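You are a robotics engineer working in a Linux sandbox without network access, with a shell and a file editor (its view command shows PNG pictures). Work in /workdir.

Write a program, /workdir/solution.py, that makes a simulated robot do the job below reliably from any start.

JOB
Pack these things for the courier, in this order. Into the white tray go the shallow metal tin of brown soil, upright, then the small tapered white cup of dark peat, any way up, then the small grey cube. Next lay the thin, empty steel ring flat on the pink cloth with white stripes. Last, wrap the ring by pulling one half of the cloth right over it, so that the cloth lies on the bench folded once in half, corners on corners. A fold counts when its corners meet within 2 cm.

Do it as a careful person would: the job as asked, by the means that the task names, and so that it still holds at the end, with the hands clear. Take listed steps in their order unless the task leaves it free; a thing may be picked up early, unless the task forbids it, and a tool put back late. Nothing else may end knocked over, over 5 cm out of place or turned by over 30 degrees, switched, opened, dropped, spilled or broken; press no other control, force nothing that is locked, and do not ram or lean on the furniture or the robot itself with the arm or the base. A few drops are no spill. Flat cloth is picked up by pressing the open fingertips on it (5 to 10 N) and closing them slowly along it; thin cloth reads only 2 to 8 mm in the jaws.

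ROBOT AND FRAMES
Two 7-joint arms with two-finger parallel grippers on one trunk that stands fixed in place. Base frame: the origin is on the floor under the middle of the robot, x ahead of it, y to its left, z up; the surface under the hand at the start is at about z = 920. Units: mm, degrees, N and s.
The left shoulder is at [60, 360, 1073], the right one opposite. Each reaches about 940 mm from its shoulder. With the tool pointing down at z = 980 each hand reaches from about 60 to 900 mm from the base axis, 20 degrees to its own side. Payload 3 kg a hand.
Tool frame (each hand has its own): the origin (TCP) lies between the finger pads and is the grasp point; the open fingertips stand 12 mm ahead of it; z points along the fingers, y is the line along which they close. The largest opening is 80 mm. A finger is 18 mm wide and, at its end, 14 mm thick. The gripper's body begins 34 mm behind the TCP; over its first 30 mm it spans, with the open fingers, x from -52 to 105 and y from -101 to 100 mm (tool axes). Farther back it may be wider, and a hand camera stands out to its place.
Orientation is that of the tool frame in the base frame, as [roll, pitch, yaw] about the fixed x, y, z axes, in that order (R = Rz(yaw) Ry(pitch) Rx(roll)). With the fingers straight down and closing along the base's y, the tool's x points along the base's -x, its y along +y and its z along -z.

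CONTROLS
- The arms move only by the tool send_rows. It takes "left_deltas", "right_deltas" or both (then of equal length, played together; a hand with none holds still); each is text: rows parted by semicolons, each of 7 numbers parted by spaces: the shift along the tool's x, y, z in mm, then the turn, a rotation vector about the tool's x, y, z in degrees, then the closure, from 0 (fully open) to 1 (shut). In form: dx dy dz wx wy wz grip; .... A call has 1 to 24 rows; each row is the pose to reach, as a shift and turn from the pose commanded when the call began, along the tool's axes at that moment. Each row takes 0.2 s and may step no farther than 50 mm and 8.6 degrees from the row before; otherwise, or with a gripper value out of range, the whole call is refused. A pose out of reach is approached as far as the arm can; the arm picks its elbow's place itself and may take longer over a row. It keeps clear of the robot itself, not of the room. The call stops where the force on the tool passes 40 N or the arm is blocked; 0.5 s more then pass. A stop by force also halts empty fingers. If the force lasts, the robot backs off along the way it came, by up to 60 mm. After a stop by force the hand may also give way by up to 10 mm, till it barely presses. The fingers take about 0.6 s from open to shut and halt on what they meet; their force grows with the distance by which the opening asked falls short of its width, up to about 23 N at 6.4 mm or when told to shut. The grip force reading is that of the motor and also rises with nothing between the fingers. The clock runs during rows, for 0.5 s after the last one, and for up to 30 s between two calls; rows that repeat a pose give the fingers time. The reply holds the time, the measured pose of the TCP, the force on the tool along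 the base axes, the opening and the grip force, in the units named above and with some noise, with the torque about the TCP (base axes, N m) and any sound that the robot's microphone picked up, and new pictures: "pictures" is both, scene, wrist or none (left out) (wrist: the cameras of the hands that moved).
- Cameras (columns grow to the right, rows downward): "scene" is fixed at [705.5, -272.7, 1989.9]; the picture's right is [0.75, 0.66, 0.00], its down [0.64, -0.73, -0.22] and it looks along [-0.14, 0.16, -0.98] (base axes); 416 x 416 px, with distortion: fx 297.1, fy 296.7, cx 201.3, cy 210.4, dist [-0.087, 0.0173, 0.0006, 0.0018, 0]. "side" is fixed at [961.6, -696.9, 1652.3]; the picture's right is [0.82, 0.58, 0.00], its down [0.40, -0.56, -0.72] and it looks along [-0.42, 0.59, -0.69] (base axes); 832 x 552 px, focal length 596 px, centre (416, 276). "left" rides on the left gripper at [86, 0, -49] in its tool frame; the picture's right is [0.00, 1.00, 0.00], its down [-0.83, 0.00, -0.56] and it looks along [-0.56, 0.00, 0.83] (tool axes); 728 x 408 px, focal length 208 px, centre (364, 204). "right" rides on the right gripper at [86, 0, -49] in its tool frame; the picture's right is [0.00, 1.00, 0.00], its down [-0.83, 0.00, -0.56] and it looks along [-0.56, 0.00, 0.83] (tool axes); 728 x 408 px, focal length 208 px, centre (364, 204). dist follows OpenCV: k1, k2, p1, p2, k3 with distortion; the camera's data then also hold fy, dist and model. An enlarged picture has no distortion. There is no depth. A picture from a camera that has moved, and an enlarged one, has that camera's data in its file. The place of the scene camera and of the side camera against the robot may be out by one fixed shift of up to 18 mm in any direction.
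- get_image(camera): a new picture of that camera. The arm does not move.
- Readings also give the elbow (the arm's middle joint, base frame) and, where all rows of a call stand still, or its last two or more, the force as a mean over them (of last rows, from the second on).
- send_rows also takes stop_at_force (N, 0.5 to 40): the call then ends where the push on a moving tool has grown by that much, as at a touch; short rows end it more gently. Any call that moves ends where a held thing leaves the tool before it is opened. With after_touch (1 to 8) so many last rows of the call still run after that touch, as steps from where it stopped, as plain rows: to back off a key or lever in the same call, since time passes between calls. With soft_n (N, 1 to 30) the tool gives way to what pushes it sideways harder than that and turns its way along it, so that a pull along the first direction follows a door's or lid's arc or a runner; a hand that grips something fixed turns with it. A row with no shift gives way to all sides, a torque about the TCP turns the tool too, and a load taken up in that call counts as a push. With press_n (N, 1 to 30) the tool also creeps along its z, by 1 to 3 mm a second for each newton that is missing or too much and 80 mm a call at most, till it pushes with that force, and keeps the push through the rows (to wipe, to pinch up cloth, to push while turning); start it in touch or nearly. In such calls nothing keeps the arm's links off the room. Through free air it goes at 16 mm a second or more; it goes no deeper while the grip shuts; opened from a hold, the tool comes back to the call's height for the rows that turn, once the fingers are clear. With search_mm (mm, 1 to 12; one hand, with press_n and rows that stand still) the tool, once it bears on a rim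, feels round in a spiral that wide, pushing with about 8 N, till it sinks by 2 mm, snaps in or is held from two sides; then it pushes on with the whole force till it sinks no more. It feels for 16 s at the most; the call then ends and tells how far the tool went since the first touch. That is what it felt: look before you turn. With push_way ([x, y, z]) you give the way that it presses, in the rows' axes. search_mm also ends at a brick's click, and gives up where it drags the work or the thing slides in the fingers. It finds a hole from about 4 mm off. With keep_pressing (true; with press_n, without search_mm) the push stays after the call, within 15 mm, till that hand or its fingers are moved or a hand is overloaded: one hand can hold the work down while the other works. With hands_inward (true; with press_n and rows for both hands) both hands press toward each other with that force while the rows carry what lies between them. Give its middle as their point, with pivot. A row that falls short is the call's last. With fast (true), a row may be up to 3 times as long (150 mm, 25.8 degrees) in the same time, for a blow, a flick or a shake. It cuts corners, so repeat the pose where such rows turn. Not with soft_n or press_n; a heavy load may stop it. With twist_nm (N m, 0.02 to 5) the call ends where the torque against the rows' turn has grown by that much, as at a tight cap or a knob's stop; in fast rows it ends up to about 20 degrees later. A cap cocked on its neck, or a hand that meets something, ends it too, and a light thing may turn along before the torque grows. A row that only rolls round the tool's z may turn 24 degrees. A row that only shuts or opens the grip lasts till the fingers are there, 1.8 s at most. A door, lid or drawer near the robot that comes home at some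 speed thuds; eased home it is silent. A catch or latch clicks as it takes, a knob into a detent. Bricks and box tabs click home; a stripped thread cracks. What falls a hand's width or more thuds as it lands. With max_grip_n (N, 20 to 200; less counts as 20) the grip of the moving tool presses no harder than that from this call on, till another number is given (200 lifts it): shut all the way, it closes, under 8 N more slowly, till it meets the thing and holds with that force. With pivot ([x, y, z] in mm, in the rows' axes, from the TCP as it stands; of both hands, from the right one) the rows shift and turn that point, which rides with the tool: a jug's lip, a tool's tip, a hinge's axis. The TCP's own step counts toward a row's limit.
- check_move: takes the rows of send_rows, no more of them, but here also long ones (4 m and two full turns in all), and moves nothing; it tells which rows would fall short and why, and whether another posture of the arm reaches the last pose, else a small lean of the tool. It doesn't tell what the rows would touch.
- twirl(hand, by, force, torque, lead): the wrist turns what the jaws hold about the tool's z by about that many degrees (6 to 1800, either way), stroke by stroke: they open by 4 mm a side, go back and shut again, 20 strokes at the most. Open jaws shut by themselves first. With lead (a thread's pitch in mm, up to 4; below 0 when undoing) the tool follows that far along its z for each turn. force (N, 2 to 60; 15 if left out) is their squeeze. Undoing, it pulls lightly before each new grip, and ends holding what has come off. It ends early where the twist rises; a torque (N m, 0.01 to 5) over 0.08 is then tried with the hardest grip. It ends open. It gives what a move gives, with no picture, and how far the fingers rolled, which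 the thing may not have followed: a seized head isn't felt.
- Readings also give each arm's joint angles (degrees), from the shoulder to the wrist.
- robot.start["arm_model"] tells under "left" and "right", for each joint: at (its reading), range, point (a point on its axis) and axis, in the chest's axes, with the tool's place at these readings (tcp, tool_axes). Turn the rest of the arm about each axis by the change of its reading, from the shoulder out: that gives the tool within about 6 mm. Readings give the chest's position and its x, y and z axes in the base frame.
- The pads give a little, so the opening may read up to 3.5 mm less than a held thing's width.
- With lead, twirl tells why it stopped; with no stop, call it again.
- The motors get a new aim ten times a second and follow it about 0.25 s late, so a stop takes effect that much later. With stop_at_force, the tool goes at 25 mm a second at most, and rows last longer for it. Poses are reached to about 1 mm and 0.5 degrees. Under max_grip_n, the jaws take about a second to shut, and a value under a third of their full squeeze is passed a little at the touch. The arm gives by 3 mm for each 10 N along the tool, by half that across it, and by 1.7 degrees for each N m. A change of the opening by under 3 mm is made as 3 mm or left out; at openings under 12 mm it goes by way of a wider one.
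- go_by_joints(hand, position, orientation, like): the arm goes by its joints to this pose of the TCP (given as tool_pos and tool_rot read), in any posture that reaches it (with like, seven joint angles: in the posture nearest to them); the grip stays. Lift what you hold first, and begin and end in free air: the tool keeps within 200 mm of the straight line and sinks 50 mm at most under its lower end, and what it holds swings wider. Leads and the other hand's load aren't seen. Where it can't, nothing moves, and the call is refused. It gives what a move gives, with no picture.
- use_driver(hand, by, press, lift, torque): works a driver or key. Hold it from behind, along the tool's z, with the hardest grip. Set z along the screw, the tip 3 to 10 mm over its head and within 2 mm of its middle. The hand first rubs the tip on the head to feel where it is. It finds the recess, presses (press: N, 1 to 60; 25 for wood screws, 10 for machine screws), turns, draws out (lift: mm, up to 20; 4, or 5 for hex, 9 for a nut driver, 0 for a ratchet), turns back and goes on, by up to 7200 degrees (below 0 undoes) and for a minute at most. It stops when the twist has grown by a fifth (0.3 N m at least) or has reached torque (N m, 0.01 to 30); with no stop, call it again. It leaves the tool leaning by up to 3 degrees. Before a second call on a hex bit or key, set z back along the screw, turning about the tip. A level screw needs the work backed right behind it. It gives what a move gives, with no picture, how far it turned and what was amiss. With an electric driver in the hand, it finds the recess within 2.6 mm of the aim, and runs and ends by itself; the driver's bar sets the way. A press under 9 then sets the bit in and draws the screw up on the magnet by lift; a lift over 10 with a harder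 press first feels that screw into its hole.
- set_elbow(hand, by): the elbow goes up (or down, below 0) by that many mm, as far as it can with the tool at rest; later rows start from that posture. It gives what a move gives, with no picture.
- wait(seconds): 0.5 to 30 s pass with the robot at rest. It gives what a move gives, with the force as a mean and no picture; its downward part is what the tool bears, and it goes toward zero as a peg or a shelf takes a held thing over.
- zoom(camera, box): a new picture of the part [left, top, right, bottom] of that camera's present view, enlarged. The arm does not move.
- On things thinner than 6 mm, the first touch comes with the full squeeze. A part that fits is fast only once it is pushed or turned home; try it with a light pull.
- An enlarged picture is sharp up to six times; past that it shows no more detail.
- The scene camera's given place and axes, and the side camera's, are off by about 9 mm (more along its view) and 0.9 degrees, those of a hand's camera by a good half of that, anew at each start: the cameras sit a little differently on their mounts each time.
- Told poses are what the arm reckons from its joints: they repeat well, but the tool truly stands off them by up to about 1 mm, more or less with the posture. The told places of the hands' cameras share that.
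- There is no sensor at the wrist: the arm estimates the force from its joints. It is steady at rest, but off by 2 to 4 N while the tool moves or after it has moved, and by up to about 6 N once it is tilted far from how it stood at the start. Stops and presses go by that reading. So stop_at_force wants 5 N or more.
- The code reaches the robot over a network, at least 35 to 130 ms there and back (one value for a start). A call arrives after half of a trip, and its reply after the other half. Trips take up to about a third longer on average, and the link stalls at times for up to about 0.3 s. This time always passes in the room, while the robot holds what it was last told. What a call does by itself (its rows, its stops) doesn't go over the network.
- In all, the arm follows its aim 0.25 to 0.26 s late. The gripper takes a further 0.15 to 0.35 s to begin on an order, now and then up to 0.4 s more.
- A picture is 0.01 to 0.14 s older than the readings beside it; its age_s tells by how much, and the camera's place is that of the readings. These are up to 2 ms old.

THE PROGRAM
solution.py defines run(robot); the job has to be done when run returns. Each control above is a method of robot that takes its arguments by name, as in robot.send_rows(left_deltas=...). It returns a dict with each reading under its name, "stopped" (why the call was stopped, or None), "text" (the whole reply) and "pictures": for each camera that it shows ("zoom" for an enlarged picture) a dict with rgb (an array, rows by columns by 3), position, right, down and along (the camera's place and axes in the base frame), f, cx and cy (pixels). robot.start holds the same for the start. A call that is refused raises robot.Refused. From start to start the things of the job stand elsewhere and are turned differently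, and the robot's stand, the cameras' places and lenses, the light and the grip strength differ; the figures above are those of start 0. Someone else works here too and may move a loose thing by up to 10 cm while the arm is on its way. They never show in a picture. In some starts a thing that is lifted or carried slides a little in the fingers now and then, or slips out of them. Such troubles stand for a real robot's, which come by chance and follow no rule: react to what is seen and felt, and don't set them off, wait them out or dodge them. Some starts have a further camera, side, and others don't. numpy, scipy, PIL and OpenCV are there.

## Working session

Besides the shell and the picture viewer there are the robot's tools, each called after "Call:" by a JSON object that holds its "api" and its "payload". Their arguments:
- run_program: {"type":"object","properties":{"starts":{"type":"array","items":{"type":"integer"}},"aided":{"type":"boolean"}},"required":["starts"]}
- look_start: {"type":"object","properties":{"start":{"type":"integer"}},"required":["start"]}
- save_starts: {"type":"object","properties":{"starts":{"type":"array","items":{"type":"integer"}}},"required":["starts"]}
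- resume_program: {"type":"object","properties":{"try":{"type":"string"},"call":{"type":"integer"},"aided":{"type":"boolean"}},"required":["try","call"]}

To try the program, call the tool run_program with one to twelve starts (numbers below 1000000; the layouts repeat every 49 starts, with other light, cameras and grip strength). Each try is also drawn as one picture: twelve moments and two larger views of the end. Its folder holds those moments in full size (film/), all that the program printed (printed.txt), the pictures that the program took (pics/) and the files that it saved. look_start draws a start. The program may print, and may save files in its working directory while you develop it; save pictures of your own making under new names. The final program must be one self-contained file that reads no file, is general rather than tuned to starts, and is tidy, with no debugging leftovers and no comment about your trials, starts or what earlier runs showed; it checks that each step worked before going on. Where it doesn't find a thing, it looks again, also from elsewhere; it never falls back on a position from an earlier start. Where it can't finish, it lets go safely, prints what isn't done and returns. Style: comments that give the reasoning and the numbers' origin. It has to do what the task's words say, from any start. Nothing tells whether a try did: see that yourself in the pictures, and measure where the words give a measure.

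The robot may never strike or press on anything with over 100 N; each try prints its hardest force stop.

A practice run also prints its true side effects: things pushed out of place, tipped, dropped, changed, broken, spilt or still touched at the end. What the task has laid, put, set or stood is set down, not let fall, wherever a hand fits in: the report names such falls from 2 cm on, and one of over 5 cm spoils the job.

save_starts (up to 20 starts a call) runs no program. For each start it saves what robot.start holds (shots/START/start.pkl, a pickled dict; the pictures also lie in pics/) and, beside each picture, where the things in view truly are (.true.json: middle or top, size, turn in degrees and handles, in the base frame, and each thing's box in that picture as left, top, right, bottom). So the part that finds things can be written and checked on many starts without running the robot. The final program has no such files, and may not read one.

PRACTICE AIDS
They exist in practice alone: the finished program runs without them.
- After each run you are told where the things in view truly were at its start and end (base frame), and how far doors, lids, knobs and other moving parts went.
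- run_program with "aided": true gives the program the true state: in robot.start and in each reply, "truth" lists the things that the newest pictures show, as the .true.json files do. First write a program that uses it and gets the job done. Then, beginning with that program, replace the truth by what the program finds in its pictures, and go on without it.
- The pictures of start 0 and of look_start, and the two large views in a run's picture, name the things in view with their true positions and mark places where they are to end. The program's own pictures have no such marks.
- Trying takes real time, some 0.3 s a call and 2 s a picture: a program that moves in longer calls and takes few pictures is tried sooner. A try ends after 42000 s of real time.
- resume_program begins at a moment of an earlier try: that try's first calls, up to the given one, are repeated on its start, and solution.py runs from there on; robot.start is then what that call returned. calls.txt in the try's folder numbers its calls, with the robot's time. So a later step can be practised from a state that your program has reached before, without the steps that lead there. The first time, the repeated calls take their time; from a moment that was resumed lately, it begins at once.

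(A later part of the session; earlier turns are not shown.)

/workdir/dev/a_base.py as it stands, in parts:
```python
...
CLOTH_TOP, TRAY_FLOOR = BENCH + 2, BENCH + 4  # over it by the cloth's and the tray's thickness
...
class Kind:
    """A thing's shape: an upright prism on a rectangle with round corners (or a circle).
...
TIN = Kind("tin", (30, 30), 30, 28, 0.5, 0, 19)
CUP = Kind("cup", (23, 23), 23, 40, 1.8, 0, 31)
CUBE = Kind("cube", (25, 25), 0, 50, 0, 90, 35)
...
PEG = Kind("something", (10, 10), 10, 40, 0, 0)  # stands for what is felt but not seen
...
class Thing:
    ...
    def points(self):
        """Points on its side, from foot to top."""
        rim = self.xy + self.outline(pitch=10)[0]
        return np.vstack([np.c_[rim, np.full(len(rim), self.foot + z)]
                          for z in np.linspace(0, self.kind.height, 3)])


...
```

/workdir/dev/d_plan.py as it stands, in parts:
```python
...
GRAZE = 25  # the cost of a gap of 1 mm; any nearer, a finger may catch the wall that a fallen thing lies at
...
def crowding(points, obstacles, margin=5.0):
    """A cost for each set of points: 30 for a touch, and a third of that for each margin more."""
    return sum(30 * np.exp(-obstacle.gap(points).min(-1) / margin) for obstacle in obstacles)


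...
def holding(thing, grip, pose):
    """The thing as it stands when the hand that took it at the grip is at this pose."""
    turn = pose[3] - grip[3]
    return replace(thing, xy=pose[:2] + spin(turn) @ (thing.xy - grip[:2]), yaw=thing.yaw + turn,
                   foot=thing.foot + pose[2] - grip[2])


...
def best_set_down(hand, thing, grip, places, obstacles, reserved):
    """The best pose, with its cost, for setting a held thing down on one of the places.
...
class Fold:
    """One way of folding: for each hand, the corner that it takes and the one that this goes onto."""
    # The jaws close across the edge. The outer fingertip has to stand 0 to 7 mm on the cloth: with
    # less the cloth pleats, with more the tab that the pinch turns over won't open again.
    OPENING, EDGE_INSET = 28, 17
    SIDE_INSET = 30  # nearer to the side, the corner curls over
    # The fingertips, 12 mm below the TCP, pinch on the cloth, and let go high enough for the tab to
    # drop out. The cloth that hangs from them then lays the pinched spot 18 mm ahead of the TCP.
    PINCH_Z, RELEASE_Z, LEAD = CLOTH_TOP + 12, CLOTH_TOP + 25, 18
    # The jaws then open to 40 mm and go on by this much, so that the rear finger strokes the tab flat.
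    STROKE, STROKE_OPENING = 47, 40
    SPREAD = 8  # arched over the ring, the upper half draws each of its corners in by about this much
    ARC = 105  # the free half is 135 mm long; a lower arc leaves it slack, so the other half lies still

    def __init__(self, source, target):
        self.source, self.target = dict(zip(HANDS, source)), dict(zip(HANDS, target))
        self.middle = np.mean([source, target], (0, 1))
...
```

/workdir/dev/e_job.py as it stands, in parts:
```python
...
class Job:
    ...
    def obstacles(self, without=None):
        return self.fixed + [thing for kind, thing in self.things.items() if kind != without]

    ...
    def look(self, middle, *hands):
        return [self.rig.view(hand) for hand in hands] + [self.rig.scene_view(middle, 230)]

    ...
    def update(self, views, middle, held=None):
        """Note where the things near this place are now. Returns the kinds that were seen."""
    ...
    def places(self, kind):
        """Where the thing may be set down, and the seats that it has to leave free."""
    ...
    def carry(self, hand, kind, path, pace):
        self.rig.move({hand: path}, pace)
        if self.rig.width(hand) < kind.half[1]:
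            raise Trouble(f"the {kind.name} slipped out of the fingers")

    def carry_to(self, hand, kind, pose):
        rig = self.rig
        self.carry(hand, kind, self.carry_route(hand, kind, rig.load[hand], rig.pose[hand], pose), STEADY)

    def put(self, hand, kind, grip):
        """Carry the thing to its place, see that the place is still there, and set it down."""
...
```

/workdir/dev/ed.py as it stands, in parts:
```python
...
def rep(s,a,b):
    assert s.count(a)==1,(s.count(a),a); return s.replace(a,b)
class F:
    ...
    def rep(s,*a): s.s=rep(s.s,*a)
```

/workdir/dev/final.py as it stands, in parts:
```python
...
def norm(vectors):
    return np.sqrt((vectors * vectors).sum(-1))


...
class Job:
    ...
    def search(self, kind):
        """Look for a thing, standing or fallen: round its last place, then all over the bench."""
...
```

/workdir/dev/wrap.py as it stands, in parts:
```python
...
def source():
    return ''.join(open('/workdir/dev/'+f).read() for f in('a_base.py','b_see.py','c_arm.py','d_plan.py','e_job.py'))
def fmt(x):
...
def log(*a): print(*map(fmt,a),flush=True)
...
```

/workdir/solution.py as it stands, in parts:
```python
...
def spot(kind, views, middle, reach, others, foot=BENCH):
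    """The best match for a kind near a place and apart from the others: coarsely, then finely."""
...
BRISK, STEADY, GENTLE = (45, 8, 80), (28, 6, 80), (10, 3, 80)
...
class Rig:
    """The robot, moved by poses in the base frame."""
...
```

```bash
cd /workdir; cat > dev/t_slow.py <<'E'
import glob,re,numpy as np
np.set_printoptions(precision=0,suppress=True,linewidth=200)
for d in sorted(glob.glob('/workdir/runs/0[45]*_start*/log.txt')):
    L=open(d).read().split('\n')
    if int(d.split('runs/')[1][:3])<43 or int(d.split('runs/')[1][:3])in(44,): continue
    idx=[i for i,l in enumerate(L) if l.startswith('fold {')]
    if not idx: continue
    i=idx[-1]; T=[float(re.search(r' t([\d.]+) ',l).group(1)) for l in L[i:] if l.startswith('    #') and ' rows ' in l]
    R=[l for l in L[i:] if l.startswith('    #') and ' rows ' in l]
    if len(R)<4: continue
    K=[l for l in L if 'TRUTH dish cloth' in l]
    if not K: continue
    k=np.array([float(x) for x in re.findall(r'-?\d+\.',K[-1])]).reshape(4,3)
    P=min([[(0,1),(2,3)],[(0,2),(1,3)],[(0,3),(1,2)]],key=lambda p:sum(np.linalg.norm(k[a]-k[b]) for a,b in p))
    sh=[re.findall(r'\[([^\]]*)\]',l)[1] for l in L[i:] if 'cloth shift' in l]
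    print(d.split('/')[3][:3],d.split('start')[1][:3],'%.1f'%(T[2]-T[1]),re.findall(r'w[\d.]+ g\d+',R[2]),[round(np.hypot(*map(float,s.split()))) for s in sh],[round(np.linalg.norm(k[a]-k[b])) for a,b in P],[l.split()[1] for l in L if l.startswith('  over')], re.findall(r'\(([\d.]{4})',[l for l in L if l.startswith('insets')][-1]))
E
python dev/t_slow.py
```

```text
043 820 4.8 ['w2.2 g25', 'w2.2 g25'] [12, 13] [7, 7] ['-0.50', '-3.96'] ['16.0', '18.0']
043 821 8.2 ['w2.2 g18', 'w5.0 g6'] [13, 13] [8, 10] ['-1.93', '5.25'] ['14.9', '17.9']
043 822 4.3 ['w1.9 g41', 'w2.2 g27'] [12, 13] [6, 9] ['-0.88', '-6.07'] ['17.9', '17.3']
043 823 2.7 ['w2.0 g16', 'w2.4 g24'] [13, 13] [9, 9] ['11.56', '-5.00'] ['15.9', '15.9']
043 833 4.2 ['w2.0 g37', 'w2.0 g37'] [13, 14] [9, 10] ['-0.88', '0.34'] ['17.2', '17.9']
043 834 7.9 ['w4.5 g4', 'w2.2 g26'] [11, 13] [5, 6] ['0.15', '-5.38'] ['19.3', '17.7']
043 835 3.6 ['w2.0 g26', 'w2.3 g20'] [13, 12] [9, 7] ['-2.78', '-2.98'] ['18.0', '17.0']
043 837 4.2 ['w12.2 g0', 'w4.0 g0'] [13, 13] [9, 10] ['-0.15', '-0.67'] ['18.0', '17.4']
043 844 5.0 ['w2.3 g21', 'w2.2 g21'] [14, 14] [6, 5] ['8.41', '-0.29'] ['17.3', '17.5']
043 845 8.1 ['w2.0 g28', 'w3.5 g5'] [8, 13] [10, 6] ['6.84', '4.74'] ['18.5', '17.2']
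043 849 4.0 ['w1.9 g32', 'w1.9 g31'] [14, 9] [12, 7] ['-3.62', '-4.02'] ['15.9', '14.8']
043 868 2.6 ['w2.0 g28', 'w2.0 g26'] [13, 13] [9, 8] ['2.84', '-1.78'] ['15.9', '16.6']
048 49/ 5.2 ['w2.0 g33', 'w2.0 g33'] [12, 14] [4, 9] ['-1.81', '-5.09'] ['17.8', '18.1']
048 50/ 4.9 ['w2.2 g22', 'w2.1 g31'] [14, 11] [5, 7] ['-1.95', '-10.08'] ['17.3', '19.0']
048 55/ 7.6 ['w2.2 g25', 'w2.2 g25'] [12, 11] [7, 6] ['-1.40', '-7.40'] ['18.3', '19.3']
048 63/ 5.4 ['w2.0 g33', 'w2.0 g33'] [13, 14] [7, 7] ['-1.80', '3.07'] ['16.3', '16.2']
048 76/ 5.3 ['w1.9 g44', 'w1.9 g45'] [15, 14] [8, 5] ['-1.29', '6.37'] ['16.0', '16.2']
054 49/ 4.2 ['w2.0 g33', 'w2.0 g28'] [9, 11] [7, 10] ['-6.31', '-5.62'] ['16.1', '16.5']
054 52/ 17.7 ['w2.3 g18', 'w1.8 g42'] [7, 9] [12, 6] ['-3.53', '-11.65'] ['17.1', '17.9']
054 57/ 4.6 ['w1.9 g27', 'w1.9 g27'] [8, 8] [8, 7] ['-2.96', '-4.81'] ['14.9', '15.9']
054 58/ 7.2 ['w2.3 g10', 'w2.3 g11'] [5, 7] [9, 6] ['-10.95', '-8.09'] ['14.0', '19.3']
054 60/ 5.1 ['w2.3 g28', 'w2.3 g28'] [8, 10] [7, 9] ['-4.40', '-4.23'] ['17.4', '17.2']
054 61/ 4.3 ['w2.1 g24', 'w2.2 g29'] [7, 7] [9, 6] ['-9.57', '-0.67'] ['15.8', '15.0']
054 65/ 4.8 ['w2.0 g38', 'w2.0 g38'] [9, 8] [11, 7] ['-10.40', '-4.01'] ['15.7', '16.7']
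054 66/ 4.1 ['w2.2 g28', 'w2.0 g28'] [10, 7] [9, 10] ['-8.37', '2.78'] ['14.1', '16.1']
054 76/ 11.2 ['w1.9 g45', 'w2.6 g7'] [8, 9] [11, 7] ['-6.63', '-0.02'] ['14.9', '16.1']
054 84/ 7.0 ['w1.9 g38', 'w1.9 g38'] [8, 8] [9, 8] ['-8.42', '0.49'] ['14.4', '15.0']
056 913 7.5 ['w2.0 g31', 'w4.0 g4'] [13, 10] [16, 9] ['-12.27', '-0.53'] ['16.9', '18.9']
056 914 4.7 ['w2.2 g24', 'w2.0 g24'] [13, 12] [10, 9] ['-2.52', '-1.44'] ['17.0', '18.1']
056 920 8.0 ['w2.0 g44', 'w4.3 g5'] [13, 12] [7, 7] ['2.16', '7.27'] ['17.4', '18.2']
```

```bash
cd /workdir; ls runs/056_start913/pics | tail -32 | grep png; python - <<'E'
from PIL import Image
import glob
fs=sorted(glob.glob('/workdir/runs/056_start913/pics/*.png'))
fs=[f for f in fs if 82<=int(f.split('/')[-1][:3])<=101 and 'zoom' not in f]
print(fs)
W=Image.new('RGB',(1456,408*((len(fs)+1)//2)))
for i,f in enumerate(fs): W.paste(Image.open(f),(728*(i%2),408*(i//2)))
W.save('/tmp/a.png')
E
```

```text
082_zoom.png
089_right.png
090_zoom.png
095_right.png
096_zoom.png
100_left.png
101_right.png
102_zoom.png
108_left.png
109_right.png
110_zoom.png
120_left.png
121_right.png
122_zoom.png
125_left.png
126_zoom.png
['/workdir/runs/056_start913/pics/089_right.png', '/workdir/runs/056_start913/pics/095_right.png', '/workdir/runs/056_start913/pics/100_left.png', '/workdir/runs/056_start913/pics/101_right.png']
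```

View /tmp/a.png

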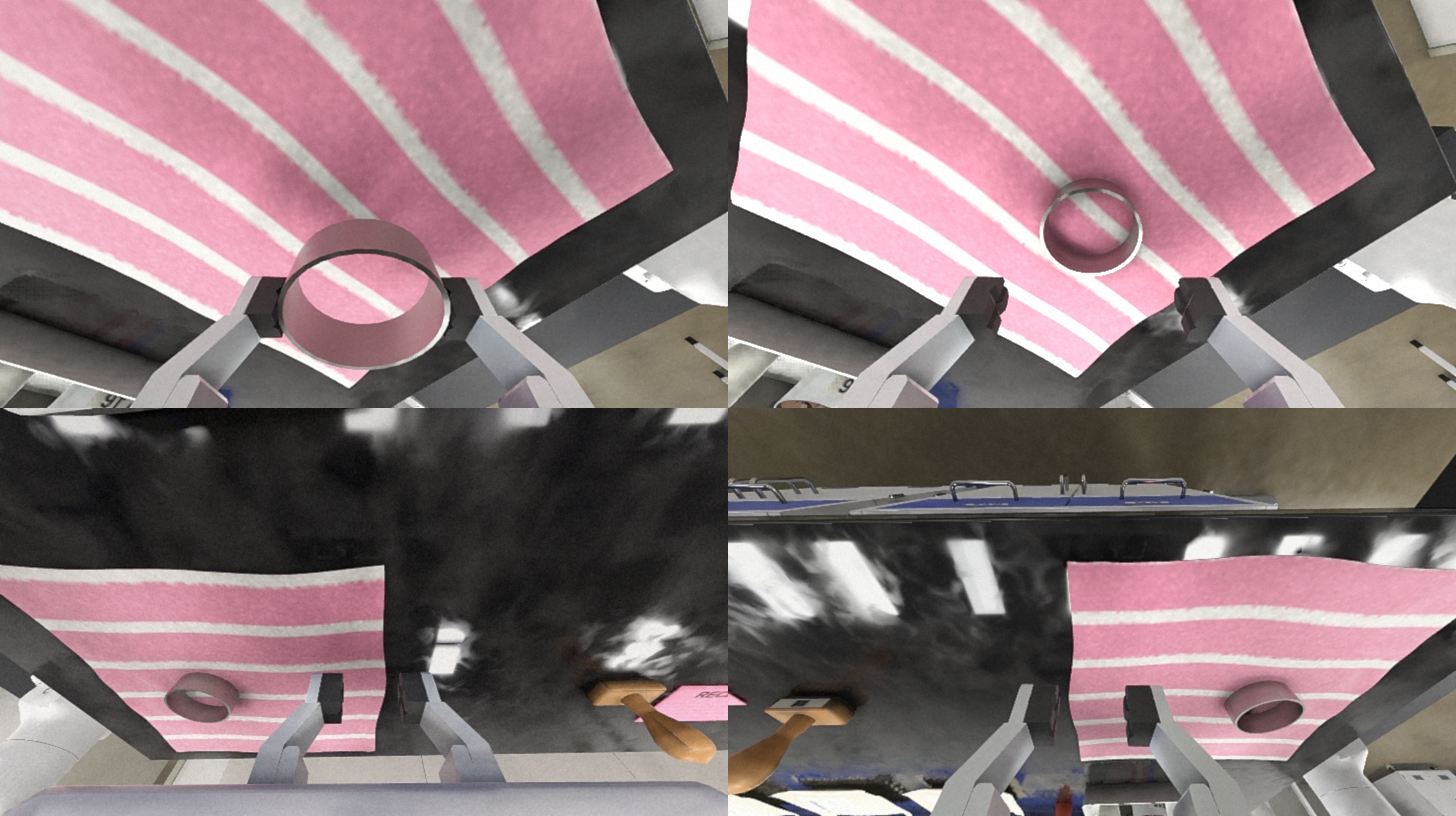

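```bash
cd /workdir; python - <<'E'
from PIL import Image
import glob
fs=['/workdir/runs/056_start913/pics/%s.png'%n for n in('108_left','109_right','120_left','121_right')]
W=Image.new('RGB',(1456,408*2))
for i,f in enumerate(fs): W.paste(Image.open(f),(728*(i%2),408*(i//2)))
W.save('/tmp/a.png')
E
```

```text
(no output)
```

View /tmp/a.png

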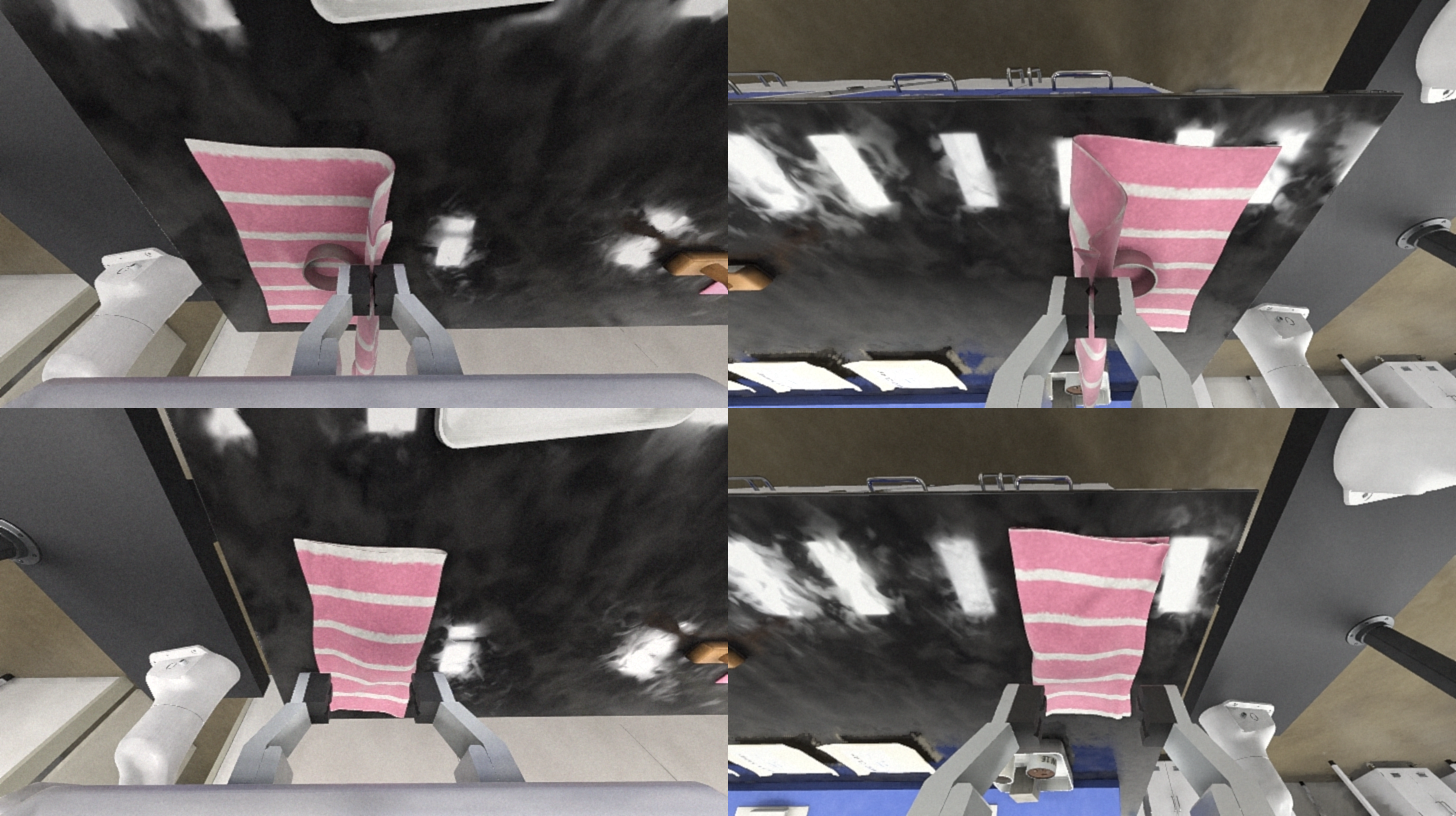

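```bash
cd /workdir; ls runs/055_start913 ; cat > dev/t_bias.py <<'E'
import glob,re,numpy as np
np.set_printoptions(precision=0,suppress=True,linewidth=200)
rows=[]
for d in sorted(glob.glob('/workdir/runs/0[345]*_start*/log.txt')):
    n=int(d.split('runs/')[1][:3])
    if n<33 or n in(44,37,38): continue
    L=open(d).read().split('\n')
    idx=[i for i,l in enumerate(L) if l.startswith('fold {')]
    K=[l for l in L if 'TRUTH dish cloth' in l]
    if not idx or not K or not any('Done: the fold' in l or 'miss each' in l for l in L): continue
    k=np.array([float(x) for x in re.findall(r'-?\d+\.',K[-1])]).reshape(4,3)
    a=[np.array([float(x) for x in s.split(',')]) for s in re.findall(r'array\(\[([^\]]*)\]',L[idx[-1]])]
    way=a[1][:2]-a[0][:2]; way/=np.linalg.norm(way); left=a[0][:2]-a[2][:2]; left/=np.linalg.norm(left)
    out=[]
    for s in (1,-1):
        side=sorted(k,key=lambda c:-s*c[:2]@left)[:2]; lo,hi=sorted(side,key=lambda c:c[2])
        m=hi-lo; out+=[m[:2]@way,s*m[:2]@left,m[2]]
    rows.append([n,len(idx),way[0],*out]); print(n,d.split('start')[1][:3],len(idx),way.round(1)*10,np.array(out))
R=np.array(rows); np.set_printoptions(precision=1)
for name,m in(('old first',(R[:,0]<43)&(R[:,1]==1)),('new first',(R[:,0]>=43)&(R[:,1]==1)),('re',R[:,1]>1)):
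    print(name,m.sum(),R[m,3:].mean(0),R[m,3:].std(0),R[m,3:].min(0),R[m,3:].max(0))
E
python dev/t_bias.py
```

```text
calls.txt
film
film.png
pics
printed.txt
solution.py
33 490 1 [-7. -7.] [  4.  -3.  10.   4. -15.   2.]
33 491 1 [10. -0.] [ 5. -9.  2. -5. -9.  3.]
33 493 1 [10. -0.] [  3.  -5.   3.  -3. -11.   5.]
33 494 1 [-7. -7.] [ 6. -4.  6.  1. -9.  4.]
33 495 1 [-10.   0.] [-5. -8.  4.  4. -4.  5.]
33 497 1 [10. -0.] [  6.  -6.   6.  -1. -11.   4.]
33 499 2 [-10.  -0.] [-7. -8.  3.  5. -4.  7.]
33 501 1 [-7. -7.] [  1.  -7.   7. -14.  -6.   8.]
33 502 1 [-7. -7.] [  1.  -4.   6.  -4. -10.   4.]
33 505 1 [10. -0.] [ 8. -7.  4. -1. -8.  4.]
33 506 1 [-7.  7.] [-3. -7.  3.  1. -4. 12.]
33 509 1 [-10.   0.] [-6. -6.  3.  2. -3. 10.]
34 539 1 [-7. -7.] [ -0.  -4.  10.  -5. -13.   7.]
34 543 1 [-7. -7.] [  5.  -5.   1.   0. -11.   5.]
34 550 1 [-7. -7.] [  3.  -3.   3.  -0. -12.   5.]
34 551 1 [-7. -7.] [  1.  -6.   7.  -9. -11.   8.]
34 555 1 [-7.  7.] [-2. -6.  3.  4. -3.  7.]
34 574 1 [-7.  7.] [-7. -6.  3.  3. -4.  8.]
34 577 1 [-7. -7.] [  5.  -2.   5.  -1. -10.  11.]
34 588 1 [-7. -7.] [  2.  -4.   7.  -3. -11.   5.]
34 592 1 [-7. -7.] [  2.  -5.   5.  -3. -11.   5.]
34 599 1 [-7. -7.] [  3.  -4.   9.  -2. -11.   4.]
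34 600 1 [-7. -7.] [  1.  -4.   9.  -5. -10.   4.]
34 623 1 [-7.  7.] [-7. -8.  4.  4. -3.  8.]
36 658 1 [-10.   0.] [ -0. -10.   3.   3.  -1.   9.]
36 665 1 [10. -0.] [  5.  -6.   3.  -2. -11.   4.]
39 689 1 [10. -0.] [ 4. -8.  2. -3. -8.  3.]
39 695 1 [-10.   0.] [-7. -7.  3.  3. -3.  8.]
39 701 1 [10. -0.] [ 8. -8.  4. -5. -8.  3.]
39 702 1 [-7.  7.] [ -7.  -6.   4.   7. -10.   5.]
39 707 1 [-10.   0.] [-7. -6.  5.  2. -4. 10.]
39 710 1 [-10.   0.] [-6. -6.  3.  1. -4. 10.]
39 713 1 [-10.   0.] [-5. -8.  4.  6. -6.  6.]
39 714 1 [10. -0.] [  4.  -6.   4.  -2. -11.   4.]
39 715 1 [-10.   0.] [  1. -11.   3.   4.  -1.   7.]
39 720 1 [10. -0.] [  5.  -5.   3.  -1. -11.   4.]
39 762 1 [-10.   0.] [-8. -5.  4.  5. -8.  7.]
40 769 1 [10. -0.] [ 7. -6.  3. -3. -9.  2.]
40 784 1 [-7. -7.] [  4.  -3.   5.  -2. -11.   4.]
40 785 1 [10. -0.] [ 4. -7.  4. -4. -9.  4.]
40 786 1 [-10.   0.] [-6. -6.  4.  4. -4.  9.]
40 788 1 [-7. -7.] [  3.  -3.   7.  -0. -12.   5.]
40 789 1 [-10.   0.] [-6. -8.  3.  3. -2.  5.]
40 790 2 [10. -0.] [ 5. -9.  3. -1. -9.  3.]
40 791 1 [10. -0.] [ 7. -9.  3. -3. -8.  3.]
40 794 1 [-10.   0.] [-6. -5.  4.  2. -4. 10.]
40 795 1 [-7. -7.] [ 3. -6.  5. -5. -9.  5.]
40 796 1 [-7. -7.] [ -1.  -3.   6.  -5. -14.   3.]
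41 792 1 [-10.   0.] [-3. -8.  4.  5. -4.  8.]
41 797 1 [10. -0.] [ 4. -9.  3. -5. -9.  3.]
41 798 1 [-10.   0.] [-5. -6.  5.  7. -5.  5.]
41 799 1 [10. -0.] [ 8. -6.  3. -1. -9.  2.]
41 800 1 [-7.  7.] [-6. -5.  3.  1. -4. 11.]
41 801 1 [10. -0.] [ 7. -7.  2. -4. -8.  3.]
41 802 1 [-10.   0.] [-5. -6.  4.  3. -4.  8.]
41 803 1 [-10.   0.] [-6. -7.  3.  3. -5.  9.]
41 804 1 [-10.   0.] [-6. -7.  3.  2. -4.  6.]
41 805 1 [-10.   0.] [-10.  -4.   7.   3.  -6.   8.]
41 806 1 [-10.   0.] [-4. -7.  3.  3. -2.  9.]
41 807 1 [-10.   0.] [-5. -6.  3.  4. -5.  8.]
42 808 1 [-10.   0.] [ -7.  -4.   5.   8. -11.  11.]
42 809 1 [10. -0.] [  3.  -6.   4.  -4. -10.   5.]
42 810 1 [-10.   0.] [ -1. -10.   5.   0.  -1.   8.]
42 811 1 [-10.   0.] [-5. -7.  6.  4. -4.  8.]
42 812 1 [10. -0.] [  4.  -6.   5.  -2. -10.   4.]
42 813 1 [-10.   0.] [-9. -6.  3.  1. -5.  7.]
42 814 1 [-10.   0.] [-8. -5.  4.  0. -6. 13.]
42 815 1 [-10.   0.] [-3. -8.  4.  4. -4.  6.]
42 816 1 [-10.   0.] [-6. -6.  3.  3. -4.  9.]
42 817 1 [-10.   0.] [-4. -8.  3.  2. -3.  9.]
42 818 1 [10. -0.] [ 9. -8.  4. -2. -9.  4.]
42 819 2 [-7.  7.] [-14. -12.   3.  -9.  -1.  11.]
43 820 1 [-10.   0.] [-4. -5.  3.  1.  1.  7.]
43 821 1 [-10.   0.] [-7. -3.  3.  4. -3.  9.]
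43 822 1 [-7. -7.] [ 1. -0.  6. -6. -6.  3.]
43 823 1 [-10.   0.] [-3. -8.  4. -2.  2.  9.]
43 833 1 [-7. -7.] [-1. -1.  9. -8. -7.  3.]
43 834 1 [10. -0.] [ 5. -1.  2. -5. -2.  3.]
43 835 1 [-10.   0.] [-8. -4.  3.  2. -1.  7.]
43 837 1 [-7. -7.] [-3.  2.  8. -4. -9.  3.]
43 844 1 [-7. -7.] [ 5.  1.  3. -3. -3.  3.]
43 845 1 [-7. -7.] [ 5. -1.  9. -3. -1.  5.]
43 849 1 [-7.  7.] [-11.  -3.   3.  -4.  -0.   6.]
43 868 1 [-7.  7.] [-8. -3.  3.  5. -2.  6.]
48 49/ 1 [-7. -7.] [ 1. -0.  4. -6. -5.  3.]
48 50/ 1 [10. -0.] [ 4.  0.  3. -5. -4.  3.]
48 55/ 1 [10. -0.] [ 5. -2.  4. -5. -2.  3.]
48 63/ 1 [-10.   0.] [-6. -2.  3.  5. -2.  4.]
48 76/ 1 [-10.   0.] [-4. -6.  3.  2.  0.  5.]
54 49/ 2 [-7. -7.] [-1.  0.  7. -6. -7.  4.]
54 52/ 2 [10. -0.] [-1. -4. 11. -1. -5.  3.]
54 57/ 2 [-10.   0.] [-5. -5.  3.  4.  1.  6.]
54 58/ 3 [-10.   0.] [-8. -3.  4.  1.  0.  6.]
54 60/ 2 [-7. -7.] [ 4.  2.  6.  1. -8.  4.]
54 61/ 3 [-7.  7.] [-8. -3.  4.  2. -2.  5.]
54 65/ 2 [-7.  7.] [-10.  -3.   3.   1.  -2.   7.]
54 66/ 2 [-10.   0.] [-8. -2.  4.  7. -3.  6.]
54 76/ 2 [-10.   0.] [-9. -4.  4.  3. -1.  6.]
54 84/ 2 [-7.  7.] [-8. -3.  4.  4. -1.  7.]
56 913 1 [-10.   0.] [-16.  -2.   3.   0.  -4.   8.]
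56 914 1 [-10.   0.] [-6. -7.  3. -2.  1.  9.]
56 920 1 [-7. -7.] [ 1.  4.  5.  0. -6.  4.]
old first 69 [-0.5 -6.1  4.3  0.1 -7.2  6.3] [5.4 1.8 1.8 4.1 3.5 2.7] [-10.1 -11.    1.  -14.  -14.8   2. ] [ 9.2 -2.2 10.   8.2 -0.9 13. ]
new first 20 [-2.5 -2.   4.2 -1.7 -2.6  5.2] [5.8 2.9 2.1 3.8 2.7 2.2] [-16.   -8.    2.   -7.6  -8.6   3. ] [5.  4.2 9.  5.  2.  9. ]
re 13 [-5.4 -4.1  4.5  0.9 -3.3  5.8] [5.3 3.6 2.2 4.1 3.  2. ] [-13.8 -12.    3.   -8.5  -9.    3. ] [ 5.4  2.  11.   7.1  1.  11. ]
```

```bash
cd /workdir; cat dev/x_fault.py; cat dev/faults.json; cat data/fault_solution.py data/wrapper_solution.py; cat dev/ed.py dev/build.py; grep -n PEG dev/[a-e]_*.py
```

```text
"""Whole job with one injected fault (faults.json: start -> fault), to try the recovery paths."""
import os, json, numpy as np
def entry(robot,G):
    globals().update({k:v for k,v in G.items() if not k.startswith('__')})
    s=os.getcwd().split('start')[-1]; fault=json.load(open('/workdir/dev/faults.json')).get(s,['none']); log('FAULT',fault); state={'on':True}
    put,swing,press=Job.put,Job.swing,Job.press
    def bad_put(job,hand,kind,grip):
        rig=job.rig
        if state['on'] and kind.name==fault[1]:
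            state['on']=False
            tray=job.things[TRAY]; P,N=tray.outline(); P=P+tray.xy; q=abs((P-tray.xy)@spin(tray.yaw))
            ok=np.all([t.beside(P)>60 for k,t in job.things.items() if k not in(TRAY,kind)],0)&(job.fixed[2].gap(np.c_[P,np.full(len(P),925)])>70)&(q.min(1)<45)
            i=np.where(ok,norm(P-grip[:2]),1e9).argmin()
            pose=opened(np.r_[P[i]+fault[2]*heading(N[i])+grip[:2]-job.things[kind].xy,grip[2]+CARRY,grip[3:]],0)
            rig.move({hand:route(hand,rig.pose[hand],pose,job.obstacles(kind),0,rig.load[hand],job.ground)},STEADY)
            rig.jaws(hand,80); robot.wait(seconds=0.5); job.rise(hand,kind); rig.jaws(hand,0)
            raise Trouble('injected drop')
        put(job,hand,kind,grip)
    def bad_swing(job,fold,ends,first,last):
        if state['on'] and first<=fault[2]<=last:
            state['on']=False
            if fault[2]>first: swing(job,fold,ends,first,fault[2])
            job.rig.play({h:opened(job.rig.pose[h],20)[None] for h in fault[1]}); job.rig.play({h:opened(job.rig.pose[h],0)[None] for h in fault[1]})
            first=fault[2]
        swing(job,fold,ends,first,last)
    if fault[0]=='drop' and fault[-1]=='full': Job.put=bad_put
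    elif fault[0]=='drop':
        Job.put=bad_put; pack=Job.pack; Job.lay_ring=Job.wrap_ring=Job.check_tray=lambda j:None
        order=['tin','cup','cube']; Job.pack=lambda j,k: pack(j,k) if order.index(k.name)<=order.index(fault[1]) else None
    def roll_put(job,hand,kind,grip):
        if not(state['on'] and kind is CUBE): return put(job,hand,kind,grip)
        state['on']=False; job.unload(hand,CUBE,best_set_down(hand,job.things[CUBE],grip,np.r_[job.cloth.middle,CLOTH_TOP][None],job.obstacles(CUBE),[])[1]); yaw=None
        for _ in range(fault[2]):
            job.search(CUBE); job.approach(CUBE,[]); c=job.things[CUBE]
            yaw=c.yaw if yaw is None else c.yaw+90*round((yaw-c.yaw)/90)
            hand2,_,g,e=best_righting(replace(c,yaw=yaw),job.cloth.middle,job.obstacles(CUBE)); yaw+=e[3]-g[3]
            job.go({hand2:at_height(g,1015)}); job.take(hand2,CUBE,g); job.unload(hand2,CUBE,e)
        job.search(CUBE); log('INJECTED'); job.turn_cube_back(); raise Lost('injected roll')
    if fault[0]=='roll':
        Job.put=roll_put; Job.lay_ring=Job.wrap_ring=Job.check_tray=lambda j:None
    if fault[0]=='miss':
        holds=Job.holds_cloth; pull=Job.pull_over; left=[fault[1]]
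        def bad_pull(job):
            Job.holds_cloth=(lambda j:False) if left[0]>0 else holds; left[0]-=1
            return pull(job)
        Job.pull_over=bad_pull; Job.pack=Job.check_tray=lambda *a:None
    if fault[0]=='cloth':
        Job.swing=bad_swing; Job.pack=Job.check_tray=lambda *a:None
    run(robot)
{"65": ["miss", 1], "60": ["miss", 1], "84": ["miss", 1], "49": ["miss", 1], "52": ["miss", 1], "57": ["miss", 1], "66": ["miss", 1], "76": ["miss", 1], "61": ["miss", 2], "58": ["miss", 2]}import sys; sys.path.insert(0,'/workdir/dev'); import wrap, x_fault
def run(robot): wrap.go(robot, x_fault.entry)
import sys; sys.path.insert(0,'/workdir/dev'); import wrap
def run(robot): wrap.go(robot)
def sub(s,a,b,new):
    assert s.count(a)==1,(s.count(a),a)
    i=s.index(a); j=s.index(b,i+1) if b else len(s); return s[:i]+new+s[j:]
def rep(s,a,b):
    assert s.count(a)==1,(s.count(a),a); return s.replace(a,b)
class F:
    def __init__(s,n): s.n='/workdir/dev/'+n; s.s=open(s.n).read()
    def __enter__(s): return s
    def __exit__(s,t,*a):
        if t is None: open(s.n,'w').write(s.s)
    def sub(s,*a): s.s=sub(s.s,*a)
    def rep(s,*a): s.s=rep(s.s,*a)
"""Concatenate the parts, drop the dev log lines, write /workdir/dev/final.py (copy it to solution.py by hand)."""
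import re, ast, wrap
src=wrap.source(); lines=src.split('\n'); drop=set()
class V(ast.NodeVisitor):
    def generic_visit(s,n):
        for f in('body','orelse'):
            b=getattr(n,f,None)
            if isinstance(b,list):
                logs=[x for x in b if isinstance(x,ast.Expr) and isinstance(x.value,ast.Call) and getattr(x.value.func,'id','')=='log']
                for x in logs: drop.update(range(x.lineno-1,x.end_lineno))
                if logs and len(logs)==len(b): drop.update(range(n.lineno-1,n.end_lineno))
        super().generic_visit(n)
V().visit(ast.parse(src))
out='\n'.join(l for i,l in enumerate(lines) if i not in drop)
out=re.sub(r'\n{4,}','\n\n\n',out); out=re.sub(r'(?<=[^\n])\n\n(?=(class|def) )','\n\n\n',out)
compile(out,'x','exec'); open('final.py','w').write(out); print(len(out.split('\n')),'lines, longest',max(map(len,out.split('\n'))))
dev/a_base.py:180:PEG = Kind("something", (10, 10), 10, 40, 0, 0)  # stands for what is felt but not seen
dev/e_job.py:355:            felt.append(replace(holding(thing, grip, pose), kind=PEG))  # something unseen lies there
```

```bash
cd /workdir; sed -n 1,300p dev/b_see.py
```

```text
# ---------------------------------------------------------------- pictures

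class Camera:
    """What is learnt about one camera: its colour cast, and how it truly sits on its mount."""

    def __init__(self, rgb, shift, turn):
        # Most of the room is black, grey or white, so the middling tint is near the cast, however
        # strong that is. The pixels that are neutral by it, within 15 %, then tell it more exactly.
        pixels = rgb.reshape(-1, 3)[::7].astype(float)
        pixels = pixels[(pixels.max(1) > 20) & (pixels.max(1) < 250)]
        tints = pixels / pixels.mean(1, keepdims=True)
        self.cast = np.median(tints, 0)
        for _ in range(4):
            self.cast = np.median(tints[np.ptp(tints / self.cast, axis=1) < 0.15], 0)
        self.mount = np.zeros(6)  # shift and turn against the told pose, in the camera's axes
        self.doubt = np.repeat([shift, turn], 3)  # how large these are likely to be


class View:
    """One picture, with the pixels marked that the robot's own parts don't hide."""

    def __init__(self, camera, picture, parts):
        self.camera = camera
        rgb = picture["rgb"]
        balanced = rgb / camera.cast
        # A clipped channel reads too low. In white and in pink it is no lower than the others.
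        self.rgb = np.where(rgb > 250, balanced.max(2, keepdims=True), balanced).clip(0, 255).astype(np.uint8)
        # The told centre counts from the picture's corner, OpenCV from the first pixel's middle.
        self.lens = np.array([[picture["f"], 0, picture["cx"] - 0.5],
                              [0, picture["f"], picture["cy"] - 0.5], [0, 0, 1]])
        self.told = (np.array(picture["position"], float),
                     np.array([picture["right"], picture["down"], picture["along"]], float).T)
        self.parts = parts
        self.mask()

    def frame(self, mount=None):
        """The camera's true place and axes."""
        mount = self.camera.mount if mount is None else mount
        place, told = self.told
        return place + told @ mount[:3], told @ Rotation.from_rotvec(mount[3:], degrees=True).as_matrix()

    def mask(self):
        place, frame = self.frame()
        hidden = np.zeros(self.rgb.shape[:2], np.uint8)
        for part in self.parts:
            q = (part - place) @ frame @ self.lens.T
            q = q[q[:, 2] > 10]
            if len(q) > 2 and norm(part.mean(0) - place) > 40:  # not the camera's own case
                cv2.fillConvexPoly(hidden, cv2.convexHull((q[:, :2] / q[:, 2:]).astype(np.int32)), 1)
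        hidden[[0, -1]] = hidden[:, [0, -1]] = 1
        self.open = 1 - cv2.dilate(hidden, np.ones((7, 7), np.uint8))

    def sharpness(self, points):
        """Pixels to the millimetre, roughly, on a level face at these points."""
        way = self.frame()[0] - points
        return self.lens[0, 0] * np.sqrt(np.maximum(way[..., 2], 0) / norm(way) ** 3)

    def weight(self, points):
        """How much the view counts there; beyond 1.5 pixels to the mm there is no more to gain."""
        return np.minimum(self.sharpness(points), 1.5) ** 2

    def plan(self, sheet):
        """The picture redrawn on the sheet, and which of the sheet's cells it shows."""
        place, frame = self.frame()
        warp = self.lens @ frame.T @ np.c_[sheet.cell * np.eye(3)[:, :2], sheet.origin - place]
        size, back = (sheet.count, sheet.count), cv2.WARP_INVERSE_MAP
        rgb = self.rgb
        crowding = self.sharpness(np.r_[sheet.middle, sheet.z]) * sheet.cell
        if crowding > 1.5:  # several pixels to a cell: thin rims would break up
            rgb = cv2.GaussianBlur(rgb, (0, 0), 0.4 * crowding)
        image = cv2.warpPerspective(rgb, warp, size, flags=back | cv2.INTER_CUBIC,
                                    borderMode=cv2.BORDER_REPLICATE)
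        shown = cv2.warpPerspective(self.open, warp, size, flags=back | cv2.INTER_NEAREST) > 0
        cells = np.arange(sheet.count)
        return image, shown & (warp[2, 0] * cells + warp[2, 1] * cells[:, None] + warp[2, 2] > 0)


class Sheet:
    """A level square of cells at height z; columns run along x, rows along y."""

    def __init__(self, middle, half, z, cell):
        self.middle, self.z, self.cell = np.array(middle[:2], float), z, cell
        self.count = 2 * int(half / cell) + 1
        self.origin = np.r_[self.middle - self.count // 2 * cell, z]

    def place(self, cells):
        """Places of cells that are given as (column, row)."""
        return self.origin[:2] + np.asarray(cells) * self.cell

    def cells(self, places):
        """The rows and the columns of the cells that are nearest to these places."""
        cells = ((places[..., :2] - self.origin[:2]) / self.cell).round().astype(int).clip(0, self.count - 1)
        return cells[..., 1], cells[..., 0]

    def points(self):
        """All the cells' places, with their height."""
        places = self.place(np.indices((self.count, self.count)).T)
        return np.dstack([places, np.full(places.shape[:2], self.z)])

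    def places(self, mask):
        return self.place(np.argwhere(mask)[:, ::-1])

    def disc(self, width):
        cells = 2 * int(width / self.cell / 2) + 1
        return cv2.getStructuringElement(cv2.MORPH_ELLIPSE, (cells, cells))

    def grown(self, mask, by):
        return cv2.dilate(mask.astype(np.uint8), self.disc(2 * by)) > 0

    def shrunk(self, mask, by):
        return ~self.grown(~mask, by)


def largest(mask):
    count, labels, stats, _ = cv2.connectedComponentsWithStats(mask.astype(np.uint8))
    return labels == 1 + stats[1:, cv2.CC_STAT_AREA].argmax() if count > 1 else mask


class Colours:
    """Colour classes of a balanced picture. They go by ratios, as the exposure varies widely.

    red and blue are the excesses over green, as shares of the red channel. The cloth's pink
    has 0.2 to 0.4 and about 0.1, the soil 0.14 to 0.24 and about -0.1, the peat under 0.12.
    """

    def __init__(self, image):
        r, g, b = image.astype(np.float32).transpose(2, 0, 1)
        red, blue = (r - g) / (r + 5), (b - g) / (r + 5)
        self.grey = (r + g + b) / 3
        self.pink = (red > 0.1) & (blue > 0.03) & (blue < 1.3 * red) & (r > 80)
        self.brown = (red > 0.115) & (red < 0.33) & (blue < -0.03) & (r > 35)
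        self.blue = (b > 1.2 * r) & (b > 1.1 * g) & (b > 50)
        self.neutral = (abs(red) < 0.1) & (abs(blue + 0.01) < 0.1)
        self.warm = (r > 1.5 * b) & (red > 0.18) & (r > 90)  # wood and red rubber

    def inside(self, kind):
        """Where the picture has the colour of what lies within this kind's top outline."""
        if kind is TIN or kind is LEANING_TIN:
            return self.brown
        if kind is CUP:
            return (self.grey < 135) & ~self.blue & ~self.warm
        if kind.upset:  # the tin's metal mirrors the room
            return ~self.pink & ~self.blue & ~self.brown & (self.grey > 60)
        if kind is RING:  # empty: it shows the bench or the cloth
            return ~self.brown & ~self.blue
        return self.neutral & (self.grey > (70 if kind is CUBE else 120))


def blur(image, sigma):
    return cv2.GaussianBlur(image, (0, 0), sigma)


def slopes(image):
    return cv2.Sobel(image, -1, 1, 0, scale=1 / 8), cv2.Sobel(image, -1, 0, 1, scale=1 / 8)


# ---------------------------------------------------------------- calibration

def cloth_edges(view, middle):
    """Edges on and round the cloth: their rays, their normals, and which are its outline."""
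    sheet = Sheet(middle, 260, CLOTH_TOP, 1.0)
    image, shown = view.plan(sheet)
    pink = sheet.shrunk(Colours(image).pink & shown, 4)
    green = blur(image[..., 1].astype(np.float32), 1.6)  # tells pink from both white and black
    gx, gy = slopes(green)
    # Edges of at least 2.5 to 5 grey levels a millimetre; the weave has less.
    edges = cv2.Canny((64 * gx).astype(np.int16), (64 * gy).astype(np.int16), 160, 320, L2gradient=True)
    edges = (edges > 0) & sheet.grown(pink, 15) & sheet.shrunk(shown, 4)
    if edges.sum() < 300 or not pink.any():
        return None
    normals = np.c_[gx[edges], gy[edges]]
    outer = cv2.erode(green, sheet.disc(11))[edges] < 0.6 * np.median(green[pink])
    place, frame = view.frame()
    points = np.c_[sheet.places(edges), np.full(len(normals), sheet.z)]
    return (points - place) @ frame, normals / norm(normals)[:, None], outer


def calibrate(views, middle):
    """Set the cameras' mounts so that the cloth's edges fall together in all views.

    Returns whether they do: over half of them then have a partner within 3 mm.
    """
    cameras = list({id(view.camera): view.camera for view in views}.values())
    seen = [(view, *edges) for view in views if (edges := cloth_edges(view, middle))]
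    if len(seen) < 4:
        return False
    # One more unknown for each view: how far bright parts bloom into dark ones.
    doubt = np.concatenate([camera.doubt for camera in cameras] + [np.ones(len(seen))])
    x = np.zeros(len(doubt))

    def landing(view, rays, mount):
        place, frame = view.frame(mount)
        way = rays @ frame.T
        return place[:2] + way[:, :2] * (CLOTH_TOP - place[2]) / way[:, 2:]

    for gate in (70, 50, 35, 25, 16, 10, 6, 4, 3, 3):
        sets = []
        for k, (view, rays, normals, outer) in enumerate(seen):
            if gate > 20:  # the stripes repeat every 60 mm: leave them out till the fit is near
                rays, normals = rays[outer], normals[outer]
            first, bloom = 6 * cameras.index(view.camera), 6 * len(cameras) + k
            mount = x[first:first + 6]
            points = landing(view, rays, mount)
            rates = np.zeros((len(points), 2, len(x)))
            for i, step in enumerate(np.eye(6) * 0.01):
                rates[..., first + i] = (landing(view, rays, mount + step) - points) / 0.01
            rates[..., bloom] = normals
            points += x[bloom] * normals
            sets.append((points, normals, rates, cKDTree(np.c_[points, 2 * gate * normals])))
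        matrix, pull, shares = np.diag(doubt ** -2.0), -x / doubt ** 2, []
        for (pa, na, ra, ta), (pb, nb, rb, tb) in itertools.permutations(sets, 2):
            far, b = tb.query(ta.data[::6], distance_upper_bound=gate)
            a, b = 6 * np.flatnonzero(np.isfinite(far)), b[np.isfinite(far)]
            normals = (na[a] + nb[b]) / 2
            misses = ((pa[a] - pb[b]) * normals).sum(1)
            rates = np.einsum("ij,ijk->ik", normals, ra[a] - rb[b])
            weights = 1 / (gate ** 2 + 9 * misses ** 2)
            matrix += rates.T @ (rates * weights[:, None])
            pull -= rates.T @ (misses * weights)
            shares.append(6 * len(a) / max(1, min(len(pa), len(pb))))
        x += np.linalg.solve(matrix, pull)
    log("calibrated", np.mean(shares), x)
    if np.mean(shares) < 0.5:
        return False
    for i, camera in enumerate(cameras):
        camera.mount = x[6 * i:6 * i + 6]
    for view in views:
        view.mask()
    return True


# ---------------------------------------------------------------- finding things

def edge_field(grey, cell):
    """Edge directions as (cos, sin) of the doubled angle, of length near 1 on any clear edge.

    Doubling makes both flanks of a thin rim count alike, on a dark bench as in a glare.
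    """
    gx, gy = slopes(blur(np.log(grey + 25), 0.7))
    size = np.hypot(gx, gy) + 1e-6
    width = max(0.7, 1.3 / cell)
    field = blur(np.dstack([(gx * gx - gy * gy) / size, 2 * gx * gy / size]), width)
    peak = cv2.dilate(blur(size, width), np.ones((2 * int(2 * width) + 1,) * 2, np.uint8))
    return field / (peak + 0.012 * cell)[..., None]  # 1.2 % a millimetre is grain, not an edge


def match(kind, views, middle, reach, cell, yaws, foot):
    """How well the kind's top fits at each place within reach: sheet, scores and best yaws."""
    margin = int(np.hypot(*kind.half) / cell) + 3
    sheet = Sheet(middle, reach + margin * cell, foot + kind.height, cell)
    weights = [view.weight(np.r_[sheet.middle, sheet.z]) for view in views]
    if reach > 200:  # no view is the best all over the bench
        weights = np.ones(len(views))
    sums = np.zeros((sheet.count, sheet.count, 4), np.float32)
    for view, weight in zip(views, weights):
        image, shown = view.plan(sheet)
        if shown.any():
            colours = Colours(image)
            shown &= ~sheet.shrunk(colours.blue, 3 + cell)  # the rail hides what is behind it
            if kind is CUBE:  # it is as bright as the cloth, and would have no edge against it
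                colours.grey[colours.pink] /= 3
            layers = [edge_field(colours.grey, cell), colours.inside(kind), shown]
            sums += np.float32(weight) * shown[..., None] * np.dstack(layers)
    means = sums / (sums[..., 3:] + np.float32(0.05 * max(weights) + 1e-9))
    size = 2 * margin + 1
    cells = (np.indices((size, size)).T - margin) * cell
    scores = []
    for yaw in yaws:
        model = Thing(kind, np.zeros(2), yaw)
        points, normals = model.outline(kind.rim, cell / 2)
        line = np.zeros((2, size, size), np.float32)
        column, row = np.round(points / cell + margin).astype(int).T
        for layer, values in zip(line, heading(2 * normals).T):
            np.add.at(layer, (row, column), values / len(points))
        core = (model.beside(cells) < -8).astype(np.float32)
        *edges, coloured, shown = (cv2.matchTemplate(means[..., i].copy(), kernel, cv2.TM_CCORR)
                                   for i, kernel in enumerate([*line, core / core.sum(), core / core.sum()]))
        # Most of what shows of the inside has to be of the right colour; half of a tray may be filled.
        colour = coloured / np.maximum(shown, 0.4) / (0.5 if kind is TRAY else 0.7)
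        scores.append(sum(edges) * np.minimum(colour, 1))
    origin = sheet.place([margin, margin])
    return origin, np.max(scores, 0), np.asarray(yaws)[np.argmax(scores, 0)]


def match_lying(kind, views, sheet, tries):
    """How well a lying thing fits at each [x, y, yaw, slope]. Its outline differs from view to view."""
    (length, radius), taper = kind.half, kind.taper
    # The arcs of its two ends, its two sides and then its back: x is along its axis, z toward the camera.
    arc, x = heading(np.linspace(20, 160, 8)), np.linspace(-length, length, 6)[1:-1]
    points = np.vstack([np.c_[np.full(8, end), (radius + taper * end) * arc] for end in (-length, length)]
                       + [np.c_[x, side * (radius + taper * x), 0 * x] for side in (-1, 1)])
    tangents = np.vstack([np.c_[np.zeros(8), -arc[:, 1], arc[:, 0]]] * 2
                         + [np.tile([1, side * taper, 0], (4, 1)) for side in (-1, 1)])
    back = np.vstack([np.c_[np.full(4, end / 2), radius * arc[2:6]] for end in (-length, length)])
    if kind is LEANING_TIN:  # its soil shows from above, and tells more
        back = np.c_[np.full(8, length), radius / 2 * heading(np.arange(0, 360, 45))]
    middles = np.c_[tries[:, :2], np.full(len(tries), sheet.z)]
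    level, up = heading(tries[:, 3]).T
```

```bash
cd /workdir/dev; mkdir -p ../data/bak055 && cp [a-e]_*.py ../data/bak055/; PYTHONPATH=. python - <<'E'
from ed import F
with F('a_base.py') as f:
    f.rep('PEG = Kind("something", (10, 10), 10, 40, 0, 0)  # stands for what is felt but not seen\n','')
with F('e_job.py') as f:
    f.rep('''            felt.append(replace(holding(thing, grip, pose), kind=PEG))  # something unseen lies there
            self.carry(hand, kind, [above], GENTLE)
''','''            # Something lies there that the load hid. Step back to see what; if nothing shows, keep off the spot.
            self.carry(hand, kind, [above], GENTLE)
            self.carry_to(hand, kind, grip)
            self.update(self.look(pose[:2], hand), pose[:2], kind)
            met = holding(thing, grip, pose)
            if crowding(met.points(), self.obstacles(kind)) < GRAZE:
                felt.append(met)
''')
with F('d_plan.py') as f:
    f.rep('''lays the pinched spot 18 mm ahead of the TCP.
    PINCH_Z, RELEASE_Z, LEAD = CLOTH_TOP + 12, CLOTH_TOP + 25, 18''','''lays the pinched spot 15 mm ahead of the TCP.
    PINCH_Z, RELEASE_Z, LEAD = CLOTH_TOP + 12, CLOTH_TOP + 25, 15''')
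with F('x_fault.py') as f:
    f.rep('''    if fault[0]=='cloth':''','''    if fault[0]=='stale':
        upd,low=Job.update,Rig.lower; blind={'k':None}
        def stale_put(job,hand,kind,grip):
            if state['on'] and kind is CUBE:
                state['on']=False; k=TIN if fault[1]=='tin' else CUP; blind['k']=k
                pose=best_set_down(hand,job.things[CUBE],grip,job.places(CUBE)[0],job.obstacles(CUBE),[])[1]
                job.things[k]=replace(job.things[k],xy=holding(job.things[CUBE],grip,pose).xy); log('STALE',job.things[k].xy)
            put(job,hand,kind,grip)
        def stale_update(job,views,middle,held=None):
            k=blind['k']
            if k is None: return upd(job,views,middle,held)
            old=job.things.pop(k); seen=upd(job,views,middle,held); job.things[k]=old; return seen
        def stale_lower(rig,hand,pose):
            short=low(rig,hand,pose)
            if blind['k'] is not None: blind['k']=None
            return short
        Job.put,Job.update,Rig.lower=stale_put,stale_update,stale_lower
    if fault[0]=='cloth':''')
import json
json.dump({"87":["stale","tin"],"50":["stale","tin"],"63":["stale","cup"],"53":["stale","cup"],"68":["stale","tin"],"76":["stale","tin"]},open('faults.json','w'))
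E
python wrap.py; cp ../data/fault_solution.py ../solution.py
```

```text
frozen
```

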